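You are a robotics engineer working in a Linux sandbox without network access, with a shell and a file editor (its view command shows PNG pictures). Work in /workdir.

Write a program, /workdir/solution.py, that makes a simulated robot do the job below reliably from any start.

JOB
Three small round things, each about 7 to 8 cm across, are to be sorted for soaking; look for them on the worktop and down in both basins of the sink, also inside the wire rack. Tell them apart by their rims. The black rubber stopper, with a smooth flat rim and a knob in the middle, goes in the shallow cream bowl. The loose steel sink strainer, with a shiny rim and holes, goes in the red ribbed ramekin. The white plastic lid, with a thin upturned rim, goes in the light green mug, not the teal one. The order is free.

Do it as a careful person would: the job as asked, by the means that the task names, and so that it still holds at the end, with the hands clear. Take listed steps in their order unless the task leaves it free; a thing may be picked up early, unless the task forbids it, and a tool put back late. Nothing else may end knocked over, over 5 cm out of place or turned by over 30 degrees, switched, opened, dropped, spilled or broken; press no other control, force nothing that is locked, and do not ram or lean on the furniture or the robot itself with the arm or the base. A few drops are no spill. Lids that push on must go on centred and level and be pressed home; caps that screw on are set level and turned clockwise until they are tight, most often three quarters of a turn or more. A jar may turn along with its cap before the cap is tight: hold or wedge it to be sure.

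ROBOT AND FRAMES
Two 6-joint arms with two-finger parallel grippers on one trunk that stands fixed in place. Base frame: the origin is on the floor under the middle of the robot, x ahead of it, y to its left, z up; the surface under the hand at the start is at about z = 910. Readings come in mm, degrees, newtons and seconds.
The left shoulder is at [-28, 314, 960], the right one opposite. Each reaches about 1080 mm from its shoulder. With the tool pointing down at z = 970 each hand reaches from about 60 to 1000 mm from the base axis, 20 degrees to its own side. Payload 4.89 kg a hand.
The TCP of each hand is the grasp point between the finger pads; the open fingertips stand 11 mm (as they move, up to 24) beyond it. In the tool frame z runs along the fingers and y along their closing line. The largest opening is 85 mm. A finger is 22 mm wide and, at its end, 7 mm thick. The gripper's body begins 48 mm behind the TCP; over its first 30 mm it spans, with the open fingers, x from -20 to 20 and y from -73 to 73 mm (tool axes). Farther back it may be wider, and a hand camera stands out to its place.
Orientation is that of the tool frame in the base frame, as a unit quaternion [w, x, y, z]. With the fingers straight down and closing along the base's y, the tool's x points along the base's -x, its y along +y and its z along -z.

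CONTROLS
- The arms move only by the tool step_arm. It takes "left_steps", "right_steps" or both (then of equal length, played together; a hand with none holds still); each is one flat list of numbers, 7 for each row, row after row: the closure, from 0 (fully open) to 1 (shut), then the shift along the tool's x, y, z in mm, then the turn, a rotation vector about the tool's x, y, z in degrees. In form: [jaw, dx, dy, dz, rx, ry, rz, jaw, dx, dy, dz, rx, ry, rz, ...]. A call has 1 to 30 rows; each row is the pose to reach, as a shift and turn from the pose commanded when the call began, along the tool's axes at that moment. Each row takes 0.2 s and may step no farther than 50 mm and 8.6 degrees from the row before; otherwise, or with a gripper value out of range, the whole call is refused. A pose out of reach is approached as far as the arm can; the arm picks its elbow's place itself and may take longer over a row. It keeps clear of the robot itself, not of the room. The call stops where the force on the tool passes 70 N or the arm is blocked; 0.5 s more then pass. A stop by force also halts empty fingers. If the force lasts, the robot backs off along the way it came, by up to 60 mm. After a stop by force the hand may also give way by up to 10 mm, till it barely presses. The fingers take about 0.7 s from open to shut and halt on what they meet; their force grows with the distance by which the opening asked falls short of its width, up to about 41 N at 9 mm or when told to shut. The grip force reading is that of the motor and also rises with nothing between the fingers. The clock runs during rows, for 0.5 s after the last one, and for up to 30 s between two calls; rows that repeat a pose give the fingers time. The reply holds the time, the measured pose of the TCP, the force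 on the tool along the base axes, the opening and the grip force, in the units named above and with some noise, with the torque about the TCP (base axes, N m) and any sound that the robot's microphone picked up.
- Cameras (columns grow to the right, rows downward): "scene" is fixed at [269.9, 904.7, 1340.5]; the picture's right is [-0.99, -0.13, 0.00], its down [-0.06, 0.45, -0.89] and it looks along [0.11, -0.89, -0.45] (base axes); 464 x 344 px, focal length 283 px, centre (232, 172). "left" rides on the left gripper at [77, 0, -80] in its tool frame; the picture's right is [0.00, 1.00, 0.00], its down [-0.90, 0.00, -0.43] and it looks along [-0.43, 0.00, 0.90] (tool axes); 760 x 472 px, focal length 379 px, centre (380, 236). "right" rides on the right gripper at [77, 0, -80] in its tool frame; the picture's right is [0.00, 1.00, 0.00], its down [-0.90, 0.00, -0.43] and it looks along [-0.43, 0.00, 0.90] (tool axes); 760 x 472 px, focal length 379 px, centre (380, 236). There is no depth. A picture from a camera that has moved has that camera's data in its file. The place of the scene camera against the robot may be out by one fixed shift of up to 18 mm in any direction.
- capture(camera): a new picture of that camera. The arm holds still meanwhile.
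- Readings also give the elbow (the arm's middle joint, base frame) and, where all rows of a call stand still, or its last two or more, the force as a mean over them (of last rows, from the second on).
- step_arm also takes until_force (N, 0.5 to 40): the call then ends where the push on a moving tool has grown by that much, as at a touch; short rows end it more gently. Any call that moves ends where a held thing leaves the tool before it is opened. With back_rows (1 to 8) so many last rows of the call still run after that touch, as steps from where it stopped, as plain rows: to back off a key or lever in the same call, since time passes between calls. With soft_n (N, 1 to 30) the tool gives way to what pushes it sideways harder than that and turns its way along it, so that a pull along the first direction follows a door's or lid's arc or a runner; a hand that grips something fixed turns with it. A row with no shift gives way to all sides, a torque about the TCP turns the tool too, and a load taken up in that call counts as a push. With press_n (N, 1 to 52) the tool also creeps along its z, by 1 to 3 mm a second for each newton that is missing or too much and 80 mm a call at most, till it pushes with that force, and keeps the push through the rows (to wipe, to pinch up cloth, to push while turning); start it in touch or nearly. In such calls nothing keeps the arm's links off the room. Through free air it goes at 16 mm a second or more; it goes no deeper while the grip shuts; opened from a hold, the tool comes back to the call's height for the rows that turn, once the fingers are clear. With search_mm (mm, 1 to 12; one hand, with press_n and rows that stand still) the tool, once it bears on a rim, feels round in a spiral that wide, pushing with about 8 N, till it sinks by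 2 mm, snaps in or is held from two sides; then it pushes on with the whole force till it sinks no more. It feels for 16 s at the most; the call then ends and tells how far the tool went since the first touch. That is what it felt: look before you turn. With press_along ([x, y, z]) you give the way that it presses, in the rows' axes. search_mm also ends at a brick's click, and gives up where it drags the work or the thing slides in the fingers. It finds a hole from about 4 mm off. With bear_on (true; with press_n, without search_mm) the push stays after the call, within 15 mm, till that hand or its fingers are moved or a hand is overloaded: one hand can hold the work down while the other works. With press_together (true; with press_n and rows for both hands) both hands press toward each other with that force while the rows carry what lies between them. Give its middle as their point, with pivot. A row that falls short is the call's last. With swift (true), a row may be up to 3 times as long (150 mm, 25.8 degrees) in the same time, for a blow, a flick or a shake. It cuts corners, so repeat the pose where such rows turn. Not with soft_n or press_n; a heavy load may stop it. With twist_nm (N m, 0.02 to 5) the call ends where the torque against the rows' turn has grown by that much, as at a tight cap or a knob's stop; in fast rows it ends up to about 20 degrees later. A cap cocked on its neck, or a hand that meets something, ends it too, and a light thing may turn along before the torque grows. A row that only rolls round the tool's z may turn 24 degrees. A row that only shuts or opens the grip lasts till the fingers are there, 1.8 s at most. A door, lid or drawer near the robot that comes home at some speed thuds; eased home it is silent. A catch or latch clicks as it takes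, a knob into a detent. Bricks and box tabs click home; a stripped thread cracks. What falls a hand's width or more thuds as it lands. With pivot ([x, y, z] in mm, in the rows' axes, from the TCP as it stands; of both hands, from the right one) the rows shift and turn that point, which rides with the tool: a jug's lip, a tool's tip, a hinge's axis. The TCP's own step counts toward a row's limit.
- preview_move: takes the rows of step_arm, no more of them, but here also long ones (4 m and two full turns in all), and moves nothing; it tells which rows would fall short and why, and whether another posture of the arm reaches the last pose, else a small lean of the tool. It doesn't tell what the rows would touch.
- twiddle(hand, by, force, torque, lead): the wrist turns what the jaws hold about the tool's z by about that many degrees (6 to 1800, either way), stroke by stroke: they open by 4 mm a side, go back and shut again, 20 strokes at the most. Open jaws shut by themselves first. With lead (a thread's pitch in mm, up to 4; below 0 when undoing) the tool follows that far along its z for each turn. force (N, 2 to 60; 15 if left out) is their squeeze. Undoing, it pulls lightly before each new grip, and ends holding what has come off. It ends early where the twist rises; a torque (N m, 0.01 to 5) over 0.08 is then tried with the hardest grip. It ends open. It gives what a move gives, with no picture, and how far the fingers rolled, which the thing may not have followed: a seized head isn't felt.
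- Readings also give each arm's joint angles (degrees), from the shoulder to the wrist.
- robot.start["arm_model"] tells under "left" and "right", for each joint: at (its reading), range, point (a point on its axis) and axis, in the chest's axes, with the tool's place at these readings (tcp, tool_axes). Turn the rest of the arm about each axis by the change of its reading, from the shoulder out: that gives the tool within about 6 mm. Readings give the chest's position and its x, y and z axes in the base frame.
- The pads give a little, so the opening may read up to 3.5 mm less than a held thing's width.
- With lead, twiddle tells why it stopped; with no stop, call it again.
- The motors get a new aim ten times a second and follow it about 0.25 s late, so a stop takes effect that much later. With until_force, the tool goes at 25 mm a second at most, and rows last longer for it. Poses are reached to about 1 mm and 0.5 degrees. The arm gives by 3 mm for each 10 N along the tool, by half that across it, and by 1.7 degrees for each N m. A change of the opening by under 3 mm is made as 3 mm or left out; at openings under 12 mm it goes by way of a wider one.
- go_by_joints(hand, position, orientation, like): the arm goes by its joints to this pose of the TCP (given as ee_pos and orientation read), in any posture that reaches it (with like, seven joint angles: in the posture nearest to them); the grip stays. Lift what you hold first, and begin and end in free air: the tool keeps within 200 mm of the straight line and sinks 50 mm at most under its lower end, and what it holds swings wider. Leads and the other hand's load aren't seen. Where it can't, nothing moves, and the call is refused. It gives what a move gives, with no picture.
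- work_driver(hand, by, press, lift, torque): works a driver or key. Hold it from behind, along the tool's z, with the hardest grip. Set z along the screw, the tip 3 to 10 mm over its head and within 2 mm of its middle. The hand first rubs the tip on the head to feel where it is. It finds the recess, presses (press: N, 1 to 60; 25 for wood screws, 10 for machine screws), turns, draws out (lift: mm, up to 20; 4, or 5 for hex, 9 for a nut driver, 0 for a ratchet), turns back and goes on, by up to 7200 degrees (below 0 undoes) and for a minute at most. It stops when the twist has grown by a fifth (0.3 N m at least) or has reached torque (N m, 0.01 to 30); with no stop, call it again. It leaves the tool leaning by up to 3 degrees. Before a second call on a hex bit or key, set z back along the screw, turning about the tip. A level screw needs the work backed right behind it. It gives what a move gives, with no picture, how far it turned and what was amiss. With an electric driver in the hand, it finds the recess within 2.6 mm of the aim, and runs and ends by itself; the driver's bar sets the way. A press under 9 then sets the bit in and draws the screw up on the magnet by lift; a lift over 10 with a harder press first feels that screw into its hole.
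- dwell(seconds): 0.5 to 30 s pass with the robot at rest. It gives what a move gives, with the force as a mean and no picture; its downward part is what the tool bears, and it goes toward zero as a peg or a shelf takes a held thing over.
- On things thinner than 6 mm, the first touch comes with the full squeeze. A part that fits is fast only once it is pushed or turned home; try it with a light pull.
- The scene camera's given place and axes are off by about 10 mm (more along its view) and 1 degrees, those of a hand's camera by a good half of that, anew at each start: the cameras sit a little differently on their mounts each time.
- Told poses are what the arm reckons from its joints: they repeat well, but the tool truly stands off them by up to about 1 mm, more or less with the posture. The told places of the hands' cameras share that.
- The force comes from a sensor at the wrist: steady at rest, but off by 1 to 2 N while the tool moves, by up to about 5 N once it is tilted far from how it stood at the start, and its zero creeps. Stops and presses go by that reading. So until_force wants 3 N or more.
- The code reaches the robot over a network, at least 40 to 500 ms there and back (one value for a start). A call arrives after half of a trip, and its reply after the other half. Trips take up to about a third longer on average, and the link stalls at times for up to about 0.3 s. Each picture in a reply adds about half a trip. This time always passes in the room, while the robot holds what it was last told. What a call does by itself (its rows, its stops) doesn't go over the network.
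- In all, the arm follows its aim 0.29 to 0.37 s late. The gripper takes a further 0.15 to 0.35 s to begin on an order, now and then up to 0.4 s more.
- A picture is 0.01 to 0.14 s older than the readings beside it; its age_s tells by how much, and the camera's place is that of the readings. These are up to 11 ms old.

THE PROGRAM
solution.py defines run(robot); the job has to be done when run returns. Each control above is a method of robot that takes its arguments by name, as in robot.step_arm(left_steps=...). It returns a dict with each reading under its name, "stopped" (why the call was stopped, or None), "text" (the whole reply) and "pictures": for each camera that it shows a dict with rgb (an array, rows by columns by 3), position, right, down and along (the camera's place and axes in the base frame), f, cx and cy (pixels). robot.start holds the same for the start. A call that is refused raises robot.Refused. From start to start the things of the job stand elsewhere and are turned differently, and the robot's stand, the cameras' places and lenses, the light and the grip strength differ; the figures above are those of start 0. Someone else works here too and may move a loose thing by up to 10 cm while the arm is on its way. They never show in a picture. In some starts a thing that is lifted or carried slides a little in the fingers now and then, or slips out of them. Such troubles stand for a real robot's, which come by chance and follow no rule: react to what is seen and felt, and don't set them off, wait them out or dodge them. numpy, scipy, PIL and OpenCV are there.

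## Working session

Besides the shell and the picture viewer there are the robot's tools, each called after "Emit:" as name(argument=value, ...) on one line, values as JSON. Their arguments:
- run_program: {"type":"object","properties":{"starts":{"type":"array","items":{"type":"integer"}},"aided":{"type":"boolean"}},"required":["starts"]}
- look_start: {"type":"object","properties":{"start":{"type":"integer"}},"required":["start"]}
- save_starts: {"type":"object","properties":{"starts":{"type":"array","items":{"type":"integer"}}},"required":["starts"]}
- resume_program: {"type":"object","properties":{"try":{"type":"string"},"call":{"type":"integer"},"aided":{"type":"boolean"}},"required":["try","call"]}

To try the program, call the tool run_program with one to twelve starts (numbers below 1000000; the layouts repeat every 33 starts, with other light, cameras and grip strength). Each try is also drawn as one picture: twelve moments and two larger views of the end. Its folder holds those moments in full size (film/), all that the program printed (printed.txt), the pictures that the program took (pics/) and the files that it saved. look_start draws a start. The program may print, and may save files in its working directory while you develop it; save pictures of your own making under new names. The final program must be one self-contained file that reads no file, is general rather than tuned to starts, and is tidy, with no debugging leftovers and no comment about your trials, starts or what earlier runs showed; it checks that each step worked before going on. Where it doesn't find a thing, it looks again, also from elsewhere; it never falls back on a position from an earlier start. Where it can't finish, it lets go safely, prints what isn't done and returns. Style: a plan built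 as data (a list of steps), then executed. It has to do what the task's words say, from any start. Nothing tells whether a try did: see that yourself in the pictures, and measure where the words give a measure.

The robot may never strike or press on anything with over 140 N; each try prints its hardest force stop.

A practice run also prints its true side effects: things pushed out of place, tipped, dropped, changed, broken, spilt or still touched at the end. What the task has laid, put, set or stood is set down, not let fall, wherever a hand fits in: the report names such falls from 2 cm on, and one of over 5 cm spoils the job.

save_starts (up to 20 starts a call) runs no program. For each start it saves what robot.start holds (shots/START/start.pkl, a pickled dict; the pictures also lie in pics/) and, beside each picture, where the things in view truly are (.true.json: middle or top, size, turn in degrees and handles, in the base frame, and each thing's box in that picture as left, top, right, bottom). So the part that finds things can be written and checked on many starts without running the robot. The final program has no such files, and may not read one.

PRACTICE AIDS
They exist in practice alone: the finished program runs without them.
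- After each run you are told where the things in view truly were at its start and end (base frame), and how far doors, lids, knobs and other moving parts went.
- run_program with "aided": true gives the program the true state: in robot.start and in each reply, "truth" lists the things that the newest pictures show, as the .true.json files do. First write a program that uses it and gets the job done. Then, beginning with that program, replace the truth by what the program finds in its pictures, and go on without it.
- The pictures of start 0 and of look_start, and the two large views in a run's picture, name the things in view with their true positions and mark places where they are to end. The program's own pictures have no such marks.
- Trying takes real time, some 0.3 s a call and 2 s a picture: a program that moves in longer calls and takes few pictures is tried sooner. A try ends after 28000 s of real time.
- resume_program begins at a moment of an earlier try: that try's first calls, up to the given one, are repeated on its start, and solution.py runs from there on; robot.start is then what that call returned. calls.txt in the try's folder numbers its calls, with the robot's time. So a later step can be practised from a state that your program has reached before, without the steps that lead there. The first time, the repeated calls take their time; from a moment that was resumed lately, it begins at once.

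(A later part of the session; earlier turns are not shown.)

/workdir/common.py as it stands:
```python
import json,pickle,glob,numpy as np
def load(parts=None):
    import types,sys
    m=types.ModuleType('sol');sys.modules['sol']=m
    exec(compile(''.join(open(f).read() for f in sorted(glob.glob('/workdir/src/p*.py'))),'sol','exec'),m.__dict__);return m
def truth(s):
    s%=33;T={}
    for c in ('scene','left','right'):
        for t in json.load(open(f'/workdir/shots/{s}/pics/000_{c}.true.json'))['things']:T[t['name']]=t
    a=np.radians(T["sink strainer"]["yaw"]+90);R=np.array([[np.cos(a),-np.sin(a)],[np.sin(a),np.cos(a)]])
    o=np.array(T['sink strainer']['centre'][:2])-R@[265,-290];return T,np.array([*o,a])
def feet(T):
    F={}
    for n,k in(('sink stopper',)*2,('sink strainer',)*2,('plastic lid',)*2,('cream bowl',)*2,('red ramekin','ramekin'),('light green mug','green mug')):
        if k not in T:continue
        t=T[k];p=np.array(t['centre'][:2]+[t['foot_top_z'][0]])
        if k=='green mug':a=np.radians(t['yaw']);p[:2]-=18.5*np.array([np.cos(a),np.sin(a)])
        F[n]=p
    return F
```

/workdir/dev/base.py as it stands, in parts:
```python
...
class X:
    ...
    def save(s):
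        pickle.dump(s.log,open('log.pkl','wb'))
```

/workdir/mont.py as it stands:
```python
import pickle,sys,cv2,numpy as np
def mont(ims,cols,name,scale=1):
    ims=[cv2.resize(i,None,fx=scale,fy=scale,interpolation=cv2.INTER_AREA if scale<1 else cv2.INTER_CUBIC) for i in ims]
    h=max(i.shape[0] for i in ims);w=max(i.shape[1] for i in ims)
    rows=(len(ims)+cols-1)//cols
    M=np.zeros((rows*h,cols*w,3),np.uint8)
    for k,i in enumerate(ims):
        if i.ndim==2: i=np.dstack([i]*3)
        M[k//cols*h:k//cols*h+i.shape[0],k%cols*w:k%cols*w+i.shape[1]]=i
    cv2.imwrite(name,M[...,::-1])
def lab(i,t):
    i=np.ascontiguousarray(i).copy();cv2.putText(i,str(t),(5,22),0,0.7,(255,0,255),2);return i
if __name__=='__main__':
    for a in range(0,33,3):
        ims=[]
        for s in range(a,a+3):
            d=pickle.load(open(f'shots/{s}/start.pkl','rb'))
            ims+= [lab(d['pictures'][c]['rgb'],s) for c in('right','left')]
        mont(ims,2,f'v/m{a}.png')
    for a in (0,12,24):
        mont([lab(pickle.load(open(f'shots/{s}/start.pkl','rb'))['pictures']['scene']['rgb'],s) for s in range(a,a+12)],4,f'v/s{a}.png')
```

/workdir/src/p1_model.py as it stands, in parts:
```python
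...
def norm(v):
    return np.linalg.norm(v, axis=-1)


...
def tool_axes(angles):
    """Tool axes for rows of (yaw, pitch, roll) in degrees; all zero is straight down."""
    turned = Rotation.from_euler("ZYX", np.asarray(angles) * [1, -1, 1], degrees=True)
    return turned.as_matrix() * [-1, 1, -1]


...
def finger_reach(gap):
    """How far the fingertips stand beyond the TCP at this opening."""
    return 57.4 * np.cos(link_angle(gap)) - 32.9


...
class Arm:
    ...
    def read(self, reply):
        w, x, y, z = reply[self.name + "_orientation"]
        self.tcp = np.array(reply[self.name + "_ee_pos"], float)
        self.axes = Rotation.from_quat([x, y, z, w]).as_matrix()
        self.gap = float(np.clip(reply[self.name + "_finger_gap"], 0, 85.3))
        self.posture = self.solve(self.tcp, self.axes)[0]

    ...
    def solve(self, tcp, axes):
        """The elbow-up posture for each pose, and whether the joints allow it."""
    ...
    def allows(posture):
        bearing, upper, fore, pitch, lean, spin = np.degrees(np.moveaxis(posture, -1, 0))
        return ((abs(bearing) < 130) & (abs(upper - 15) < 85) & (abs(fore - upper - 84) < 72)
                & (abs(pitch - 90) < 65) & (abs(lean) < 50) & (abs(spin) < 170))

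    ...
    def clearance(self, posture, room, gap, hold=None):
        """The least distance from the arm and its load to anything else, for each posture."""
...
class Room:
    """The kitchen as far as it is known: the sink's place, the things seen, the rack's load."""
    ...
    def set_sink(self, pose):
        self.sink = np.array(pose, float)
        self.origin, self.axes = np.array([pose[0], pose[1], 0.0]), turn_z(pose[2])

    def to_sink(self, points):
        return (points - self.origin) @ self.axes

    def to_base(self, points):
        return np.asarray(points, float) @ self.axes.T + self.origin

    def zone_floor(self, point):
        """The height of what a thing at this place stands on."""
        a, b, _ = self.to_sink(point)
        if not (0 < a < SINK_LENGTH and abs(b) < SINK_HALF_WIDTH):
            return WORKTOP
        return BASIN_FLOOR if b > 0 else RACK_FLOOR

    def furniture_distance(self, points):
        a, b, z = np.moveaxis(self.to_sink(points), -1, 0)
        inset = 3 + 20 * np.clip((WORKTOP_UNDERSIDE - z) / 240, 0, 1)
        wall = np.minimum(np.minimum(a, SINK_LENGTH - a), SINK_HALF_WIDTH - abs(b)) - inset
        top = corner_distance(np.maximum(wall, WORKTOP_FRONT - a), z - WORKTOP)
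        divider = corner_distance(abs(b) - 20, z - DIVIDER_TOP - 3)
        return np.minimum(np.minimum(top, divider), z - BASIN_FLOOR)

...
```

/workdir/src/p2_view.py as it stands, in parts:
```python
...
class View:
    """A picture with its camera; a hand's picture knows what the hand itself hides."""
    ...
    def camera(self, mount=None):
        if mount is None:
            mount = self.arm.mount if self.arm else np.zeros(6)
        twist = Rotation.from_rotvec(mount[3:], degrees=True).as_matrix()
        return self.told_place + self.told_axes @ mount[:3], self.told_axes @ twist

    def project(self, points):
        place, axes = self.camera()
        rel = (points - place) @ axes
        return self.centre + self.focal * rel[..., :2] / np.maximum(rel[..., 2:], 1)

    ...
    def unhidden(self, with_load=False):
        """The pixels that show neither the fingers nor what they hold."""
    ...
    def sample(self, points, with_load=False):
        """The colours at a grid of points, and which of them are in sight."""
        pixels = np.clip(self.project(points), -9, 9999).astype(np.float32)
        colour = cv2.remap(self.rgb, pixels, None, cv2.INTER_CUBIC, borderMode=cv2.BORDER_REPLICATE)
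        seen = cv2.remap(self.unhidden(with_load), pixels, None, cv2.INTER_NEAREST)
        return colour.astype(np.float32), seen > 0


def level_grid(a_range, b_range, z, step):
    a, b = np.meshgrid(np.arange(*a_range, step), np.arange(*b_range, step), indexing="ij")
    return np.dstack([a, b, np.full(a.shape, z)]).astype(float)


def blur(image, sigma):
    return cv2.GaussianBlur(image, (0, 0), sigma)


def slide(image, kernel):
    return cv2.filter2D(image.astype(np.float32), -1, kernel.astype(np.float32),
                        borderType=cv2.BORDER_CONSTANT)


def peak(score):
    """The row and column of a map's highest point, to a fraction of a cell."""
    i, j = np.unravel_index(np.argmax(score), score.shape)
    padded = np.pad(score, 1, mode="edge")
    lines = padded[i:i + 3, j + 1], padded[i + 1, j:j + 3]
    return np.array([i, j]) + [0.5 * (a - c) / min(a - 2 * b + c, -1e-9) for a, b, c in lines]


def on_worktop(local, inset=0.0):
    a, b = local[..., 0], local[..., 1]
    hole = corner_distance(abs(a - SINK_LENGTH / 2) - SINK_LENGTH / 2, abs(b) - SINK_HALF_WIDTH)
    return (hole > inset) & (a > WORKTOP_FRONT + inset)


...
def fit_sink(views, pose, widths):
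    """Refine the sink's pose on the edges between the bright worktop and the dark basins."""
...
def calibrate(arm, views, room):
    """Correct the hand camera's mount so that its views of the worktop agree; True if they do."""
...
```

```bash
cd /workdir; cat > src/p3_detect.py <<'E'
# ---------------------------------------------------------------- finding round things

def ramp(value, low, high):
    return np.clip((value - low) / (high - low), 0, 1)


class Flat:
    """A view laid flat on a plane at 1 mm a cell, with measures taken round each cell."""

    def __init__(self, colour, seen):
        self.seen = seen
        self.level = np.log(colour + 8)
        smooth = blur(self.level, 1.0)
        slope = (np.gradient(smooth, axis=0) + 1j * np.gradient(smooth, axis=1))
        self.edges = np.mean(slope ** 2, -1)    # an edge's strength and twice its direction

    @staticmethod
    def band(inner, outer):
        reach = int(outer) + 2
        offset = np.add.outer(np.arange(-reach, reach + 1), 1j * np.arange(-reach, reach + 1))
        weight = ramp(abs(offset), inner - 1, inner) * ramp(abs(offset), outer + 1, outer)
        return weight / weight.sum(), np.angle(offset)

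    def share_seen(self, inner, outer):
        return slide(self.seen, self.band(inner, outer)[0])

    def mean(self, values, inner, outer):
        total = slide(values * self.seen, self.band(inner, outer)[0])
        return total / np.maximum(self.share_seen(inner, outer), 0.05)

    def roundness(self, inner, outer, faint):
        """1 where edges in the band run round the cell, -1 where they run out from it."""
        field = self.seen * self.edges / (abs(self.edges) + faint ** 2)
        weight, angle = self.band(inner, outer)
        total = (slide(field.real, weight * np.cos(2 * angle))
                 + slide(field.imag, weight * np.sin(2 * angle)))
        return total / np.maximum(self.share_seen(inner, outer), 0.4)

    def brighter(self, inside, outside):
        grey = self.level.mean(-1)
        return self.mean(grey, *inside) - self.mean(grey, *outside)

    def tinted(self, weights, inside, outside):
        tint = self.level @ np.array(weights, np.float32)
        return self.mean(tint, *inside) - self.mean(tint, *outside)


def lid_score(flat):
    """A plain white disc with a round edge."""
    edge = flat.roundness(28.5, 31, 0.008)
    rough = flat.mean(ramp(np.sqrt(abs(flat.edges)), 0.006, 0.03), 0, 23)
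    white = ramp(flat.brighter((0, 26), (35, 50)), -0.2, -0.03)
    return edge * ramp(rough, 0.4, 0.15) * white * ramp(flat.share_seen(0, 31), 0.4, 0.7)


def stopper_score(flat):
    """A disc that is darker than what it lies on and has no bright spots."""
    edge = flat.roundness(39, 41, 0.03)
    dark = ramp(flat.brighter((22, 38), (43, 52)), -0.05, -0.3)
    rough = flat.mean(ramp(np.sqrt(abs(flat.edges)), 0.08, 0.2), 0, 34)
    return edge * dark * ramp(rough, 0.25, 0.1) * ramp(flat.share_seen(0, 40), 0.4, 0.7)


def strainer_score(flat):
    """A round rim with slots that run out from the middle."""
    rim = np.maximum(flat.roundness(37, 41, 0.04), 0)
    slots = np.maximum(-flat.roundness(24, 31, 0.04), 0)
    return np.sqrt(rim * slots) * ramp(flat.share_seen(0, 41), 0.4, 0.7)


def bowl_score(flat):
    """A wide round rim with a yellowish inside."""
    cream = ramp(flat.tinted((0, 1, -1), (0, 80), (95, 115)), 0.01, 0.06)
    return flat.roundness(85, 88, 0.008) * cream


def ramekin_score(flat):
    """A thin red ring with a pale inside."""
    red = ramp(flat.tinted((1, -0.5, -0.5), (42, 45), (28, 38)), 0.0, 0.15)
    return flat.roundness(41, 45, 0.015) * red


def mug_score(flat):
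    """A round rim with a green inside; in teal, blue is as strong as green."""
    green = np.minimum(flat.level[..., 1] - flat.level[..., 0], flat.level[..., 1] - flat.level[..., 2])
    return flat.roundness(40.5, 43, 0.015) * ramp(flat.mean(green, 25, 40), 0.04, 0.14)


# item -> (its score, the height above its foot of the edge that is scored, the least score)
SIGNS = {LID: (lid_score, 8, 0.3), STOPPER: (stopper_score, 4, 0.3),
         STRAINER: (strainer_score, 22, 0.3), BOWL: (bowl_score, 44, 0.25),
         RAMEKIN: (ramekin_score, 45, 0.25), MUG: (mug_score, 89, 0.25)}


def in_sight(room, view, local):
    """Which points, in the sink's frame, the worktop and the divider leave in sight."""
    eye = room.to_sink(view.camera()[0])
    seen = norm(local - eye) < 750
    if local[..., 2].max() < WORKTOP:
        for z in (WORKTOP, WORKTOP_UNDERSIDE):
            if eye[2] > z:
                a, b, _ = np.moveaxis(local + (eye - local) * (z - local[..., 2:])
                                      / (eye[2] - local[..., 2:]), -1, 0)
                seen &= (a > 0) & (a < SINK_LENGTH) & (abs(b) < SINK_HALF_WIDTH)
    return seen


def score_map(item, view, room, floor, a_range, b_range):
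    """How well each place on a floor fits the item; also the places, in the sink's frame."""
    score, rise, _ = SIGNS[item]
    pad = int(item.radius) + 30
    local = level_grid((a_range[0] - pad, a_range[1] + pad), (b_range[0] - pad, b_range[1] + pad),
                       floor + rise, 1)
    colour, seen = view.sample(room.to_base(local))
    fit = score(Flat(colour, seen & in_sight(room, view, local)))
    return fit[pad:-pad, pad:-pad], local[pad:-pad, pad:-pad] - rise * UP


ZONES = {WORKTOP: ((WORKTOP_FRONT, 560), (-1250, 700)),
         BASIN_FLOOR: ((45, SINK_LENGTH - 45), (45, SINK_HALF_WIDTH - 45)),
         RACK_FLOOR: ((45, SINK_LENGTH - 45), (45 - SINK_HALF_WIDTH, -45))}


def detect(item, view, room, near=None, within=0, ruled_out=()):
    """The best score for the item in a view and its foot; with near, only round that place."""
    best = 0.0, None
    floors = list(ZONES) if isinstance(item, Thing) else [WORKTOP]
    for floor in floors if near is None else [room.zone_floor(near)]:
        a_range, b_range = ZONES[floor]
        if near is not None:
            a_range, b_range = ((int(c - within), int(c + within)) for c in room.to_sink(near)[:2])
        fit, local = score_map(item, view, room, floor, a_range, b_range)
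        fit *= on_worktop(local) == (floor == WORKTOP)
        if floor == BASIN_FLOOR:
            fit *= norm(local[..., :2] - DRAIN) > 18
        for place in ruled_out:
            fit *= norm(local - room.to_sink(place)) > 25
        if fit.max() > best[0]:
            best = fit.max(), room.to_base(local[0, 0] + np.append(peak(fit), 0))
    return best


def carve_rack(views, room, skip):
    """A distance grid of the rack's load: cells that look coloured or bright from all sides."""
    local = Room.GRID_CORNER + Room.CELL * np.moveaxis(np.indices(Room.GRID_SHAPE), 0, -1)
    local = local.reshape(Room.GRID_SHAPE[0], -1, 3)
    solid = (local[..., 2] < RACK_TOP + 80) & (room.furniture_distance(room.to_base(local)) > 8)
    solid &= norm(local[..., :2] - room.to_sink(skip)[:2]) > 46
    floor = level_grid((60, 400), (-330, -50), RACK_FLOOR, 4)
    for view in views:
        colour, seen = view.sample(room.to_base(floor))
        grey = colour[seen & (colour.max(-1) < np.percentile(colour[seen].max(-1), 60))].mean(0)
        level = np.log((blur(view.rgb.astype(np.float32), 1) + 12) / (grey + 12))
        full = (np.ptp(level, axis=-1) > 0.5) | (level.min(-1) > 1.0)
        full = ndimage.binary_opening(ndimage.binary_closing(full), iterations=2)
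        empty = (~full & (view.unhidden() > 0)).astype(np.uint8)
        empty[:4] = empty[-4:] = empty[:, :4] = empty[:, -4:] = 0
        pixels = view.project(room.to_base(local)).astype(np.float32)
        looked_through = cv2.remap(empty, pixels, None, cv2.INTER_NEAREST) > 0
        solid &= ~(looked_through & in_sight(room, view, local))
    solid = ndimage.binary_opening(solid.reshape(Room.GRID_SHAPE))
    outside, inside = ndimage.distance_transform_edt(~solid), ndimage.distance_transform_edt(solid)
    return Room.CELL * np.where(solid, 0.5 - inside, outside - 0.5)


E
cat > src/p4_grip.py <<'E'
# ---------------------------------------------------------------- choosing how to reach

@dataclass
class Reach:
    """A tool pose at a thing or a dish, and the straight way out from it."""
    cost: float
    tcp: np.ndarray
    axes: np.ndarray
    way_out: np.ndarray


def orientations(side_lean, step=15):
    angles = np.array(list(itertools.product(range(0, 360, step), range(-45, 46, 5),
                                             range(-side_lean, side_lean + 1, 5))), float)
    return tool_axes(angles)


def lean_of(axes):
    return np.degrees(np.arccos(np.clip(-axes[..., 2, 2], -1, 1)))


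def tips_drop(axes, gap):
    """How far the fingertips' lowest corner lies below their middle."""
    return 11 * abs(axes[..., 2, 0]) + (gap / 2 + 7.5) * abs(axes[..., 2, 1])


def grip_tcp(thing, foot, axes):
    """The TCP that has the pads on the thing, with the fingertips just clear of what is below."""
    rise = thing.grip_z - thing.tips_z - tips_drop(axes, thing.opening)
    slope = axes[..., 2, 0]
    across = np.sign(slope) * (np.clip(rise / np.maximum(abs(slope), 1e-6), -11, 11) - 11) / 2
    along = finger_reach(thing.width) + (rise - across * slope) / axes[..., 2, 2]
    return foot + thing.grip_z * UP - across[..., None] * axes[..., 0] - along[..., None] * axes[..., 2]


def release_tcp(hold, seat, axes, narrow):
    """The TCP that has the held thing on its seat, or the fingertips just over a narrow mouth."""
    thing, upright = hold.thing, axes @ hold.axes[:, 2]
    tcp = seat + thing.height / 2 * (UP - upright) - axes @ hold.foot
    if narrow:
        tips = finger_reach(thing.width) * -axes[..., 2, 2] + tips_drop(axes, thing.width)
        tcp[..., 2] = seat[2] + tips + 2
    return tcp


def reach_costs(arm, room, tcp, axes, way_out, gap, hold=None):
    """A cost for each pose with its way out: upright and roomy is best; inf if it can't be."""
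    shares = np.array([0, 0.15, 0.3, 0.5, 0.75, 1])
    way = tcp[:, None] + shares[:, None] * way_out[:, None]
    postures, allowed = arm.solve(way, np.repeat(axes[:, None], len(shares), 1))
    costs = np.full(len(tcp), np.inf)
    usable = np.flatnonzero(allowed.all(1) & (np.ptp(postures[..., 5], axis=1) < 1))
    for part in np.array_split(usable, len(usable) // 300 + 1) if len(usable) else []:
        free = arm.clearance(postures[part].reshape(-1, 6), room, gap).reshape(len(part), -1)
        outer = arm.clearance(postures[part, -1], room, gap, hold)
        least, pose = free.min(1), np.degrees(postures[part, 0])
        cost = (lean_of(axes[part]) + 5 * np.maximum(12 - least, 0) + np.maximum(25 - outer, 0)
                + 0.04 * abs(pose[:, 5]) + 0.5 * np.maximum(25 - (pose[:, 2] - pose[:, 1]), 0))
        costs[part] = np.where((least > -3) & (outer > 3), cost, np.inf)
    return costs


def grip_options(arm, room, thing, foot, axes):
    tcp = grip_tcp(thing, foot, axes)
    way_out = -axes[..., 2] * (90 if foot[2] > WORKTOP - 20 else 140)
    return reach_costs(arm, room, tcp, axes, way_out, thing.opening), tcp, way_out


def release_costs(arm, room, thing, seat, narrow, axes):
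    """For each way to grip, the cost of the best release at the seat that it allows."""
    tcp = grip_tcp(thing, seat, axes)
    costs = reach_costs(arm, room, tcp + 2 * narrow * UP, axes, 90 * UP + 0 * tcp, thing.opening)
    usable = np.isfinite(costs)
    if not usable.any():
        return costs
    off_level = np.degrees(np.arccos(np.clip(axes[:, 2] @ axes[usable, 2].T, -1, 1)))
    return np.where(off_level <= thing.slack, costs[usable] + 0.8 * off_level, np.inf).min(1)


def plan_grip(arm, room, thing, foot, seat, narrow, keep=None):
    """The best grip that also lets the thing be put on the seat; keep is a favoured one."""
    axes = orientations(thing.side_lean)
    costs, tcp, way_out = grip_options(arm, room, thing, foot, axes)
    if np.isfinite(costs).any():
        costs = costs + release_costs(arm, room, thing, seat, narrow, axes)
    favour = 0 if keep is None else 8 * np.all(abs(axes - keep) < 1e-6, (1, 2))
    best = np.argmin(costs - favour)
    return Reach(costs[best], tcp[best], axes[best], way_out[best])


def plan_release(arm, room, seat, narrow):
    """The best pose in which to let go of the held thing."""
    hold = arm.hold
    axes = np.concatenate([orientations(hold.thing.side_lean), arm.axes[None]])
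    off_level = np.degrees(np.arccos(np.clip(axes[:, 2] @ hold.axes[:, 2], -1, 1)))
    axes, off_level = (values[off_level <= hold.thing.slack] for values in (axes, off_level))
    tcp = release_tcp(hold, seat, axes, narrow)
    costs = reach_costs(arm, room, tcp, axes, 90 * UP + 0 * tcp, hold.thing.opening, hold)
    spin = np.degrees(abs(arm.solve(tcp, axes)[0][:, 5] - arm.posture[5]))
    costs = costs + 1.5 * off_level + 0.08 * spin
    best = np.argmin(costs)
    return Reach(costs[best], tcp[best], axes[best], 90 * UP)


def look_postures(arm, room, target, distance, slant, spin, margin):
    """Postures that show the target above the fingers, best first.

    The view should run along slant (sink frame, per mm of descent), the hand be spun by spin.
    """
    angles = itertools.product(range(0, 360, 15), range(-40, 41, 8), range(-24, 25, 8))
    axes = np.repeat(tool_axes(list(angles)), 3, 0)
    farther = np.tile([0, 0.2, 0.45], len(axes) // 3)
    ray = axes @ [-0.27, 0, 0.963]
    eye = target - ray * (distance * (1 + farther))[:, None]
    postures, allowed = arm.solve(eye - axes @ [77, 0, -80], axes)
    wanted = room.axes @ [slant[0], slant[1], -1]
    costs = np.degrees(np.arccos(np.clip(ray @ wanted / norm(wanted), -1, 1)))
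    costs += 40 * farther + 0.15 * lean_of(axes)
    if spin is None:
        costs += 0.04 * np.degrees(abs(postures[:, 5] - arm.posture[5]) + abs(postures[:, 5]))
    else:
        costs += 0.4 * abs(np.degrees(postures[:, 5]) - spin)
    shares = np.linspace(0, 0.75, 12)[:, None]
    sight = room.furniture_distance(eye[:, None] + shares * (target - eye)[:, None])
    allowed &= np.all(sight > 40 * shares[:, 0], 1)
    order = [i for i in np.argsort(costs) if allowed[i]]
    for first in range(0, len(order), 100):
        some = postures[order[first:first + 100]]
        yield from some[arm.clearance(some, room, arm.gap, arm.hold) > margin]


E
cat > t2.py <<'E'
from common import *
import time,cv2
from mont import *
S=load()
L=pickle.load(open('runs/004_start0/log.pkl','rb'));X=pickle.load(open('cal0.pkl','rb'))
d=pickle.load(open(f'shots/0/start.pkl','rb'));T,k=truth(0);F=feet(T)
A={h:S.Arm(h,d) for h in('left','right')};room=S.Room(list(A.values()));room.set_sink(k)
V=[]
for e in L[:40]:
    a=A[e['cam']];a.read(e);V.append(S.View(e['pic'],a))
t=time.time();print(S.calibrate(A['right'],[V[i] for i in(25,32,38,31,37)],room),A['right'].mount.round(2),X['right',6][:6].round(2),time.time()-t)
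A['left'].mount=X['left',6][:6]
print((S.fit_sink([V[i] for i in(0,14,15,24,38)],k+[10,20,.02],(40,15,6))-k).round(3),(S.fit_sink([V[i] for i in(1,4,5,16,17)],k+[10,20,.02],(40,15,6))-k).round(3))
for it in S.SIGNS:
    o=[]
    t=time.time()
    for i,v in enumerate(V):
        if i%2:continue
        sc,p=S.detect(it,v,room)
        if sc>.15:o.append(f"{i}:{sc:.2f}"+(str((p-F[it.name])[:2].round().astype(int)) if np.linalg.norm(p-F[it.name])<15 else 'X'+str(room.to_sink(p).astype(int))))
    print(it.name,round(time.time()-t),*o)
t=time.time();G=S.carve_rack([V[i] for i in(1,2,5,14,15)],room,F['sink strainer']);print(time.time()-t);np.save('rack.npy',G)
H=np.where(G<0,650+4*np.arange(60),640).max(2)
i=cv2.applyColorMap(((H-640)/260*255).astype(np.uint8),cv2.COLORMAP_TURBO)[...,::-1];i=cv2.resize(i,None,fx=5,fy=5,interpolation=0)
mont([i,V[26].rgb*(V[26].unhidden()[...,None]*.5+.5)],2,'v/a.png')
E
python3 t2.py
```

```text
True [-2.72 -2.22 -3.44  0.36 -0.64 -0.12] [-3.77 -2.73 -3.92  0.33 -0.63 -0.12] 4.09699273109436
[4.050e-01 1.748e+00 1.000e-03] [ 2.7000e-02  4.7969e+01 -0.0000e+00]
plastic lid 121 0:0.31X[-23  -5 910] 2:0.21X[  63 -402  910] 4:0.28X[  44 -259  655] 6:0.40X[  92 -345  655] 8:0.54X[  97 -345  655] 10:0.31X[197 145 638] 12:0.36X[ 294 -120  655] 14:0.21X[ 182 -410  910] 16:0.30X[-20  79 910] 18:0.46X[ 369 -203  655] 22:0.36X[549  -4 910] 24:0.49X[535   0 910] 26:0.93[ 1 -1] 28:0.72[ 6 -1] 30:0.75[1 0] 32:0.30X[  246 -1049   910] 34:0.28X[  221 -1074   910] 36:0.30X[ 294 -494  910] 38:0.91[ 1 -2]
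sink stopper 129 0:0.34[2 3] 2:0.52[0 4] 4:0.29X[ 398 -322  655] 6:0.37X[ 395 -340  655] 8:0.35X[ 397 -333  655] 10:0.22X[  73 -214  655] 14:0.71[2 3] 16:0.83[2 0] 18:0.79[2 1] 20:0.81[1 0] 22:0.23X[557  69 910] 24:0.77[1 1] 26:0.59X[ -21 -837  910] 28:0.51X[ -23 -815  910] 30:0.84X[ -13 -820  910] 32:0.48X[ 307 -887  910] 34:0.42X[ 339 -892  910] 38:0.74X[ -16 -839  910]
sink strainer 86 0:0.26[3 0] 2:0.29[0 1] 4:0.38[0 1] 6:0.36[1 1] 8:0.32[0 1] 10:0.27[-3  3] 12:0.37[2 3] 14:0.20X[ 93 -45 655] 16:0.26[1 3] 18:0.18X[ 253 -190  655] 20:0.26[2 4] 24:0.22X[ 138 -114  655] 28:0.20X[  15 -841  910] 38:0.19X[ 341 -947  910]
cream bowl 62 0:0.81[1 3] 2:0.28X[ 299 -517  910] 4:0.24X[ -42 -199  910] 14:0.15X[ -33 -254  910] 16:0.30X[-63 277 910] 20:0.25X[-52 173 910] 22:0.38X[528 139 910] 24:0.71[1 4] 26:0.34X[ -64 -810  910] 28:0.62[-2 -2] 30:0.18X[   4 -785  910] 32:0.92[ 1 -1] 34:0.34X[ 292 -914  910] 36:0.87[1 0] 38:0.88[0 0]
red ramekin 60 2:0.31X[ 282 -502  910] 14:0.20X[ -22 -258  910] 22:0.37X[487 152 910] 24:0.55X[494  63 910] 26:0.93[ 1 -3] 28:0.67[ 2 -8] 30:0.89[ 3 -1] 32:0.82X[ 290 -882  910] 34:0.69X[ 303 -874  910] 36:0.42X[ 171 -400  910] 38:0.93[ 1 -2]
light green mug 52 32:0.93[ 2 -1] 34:0.90[ 2 -1] 38:0.96[ 2 -1]
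1.7142376899719238
```

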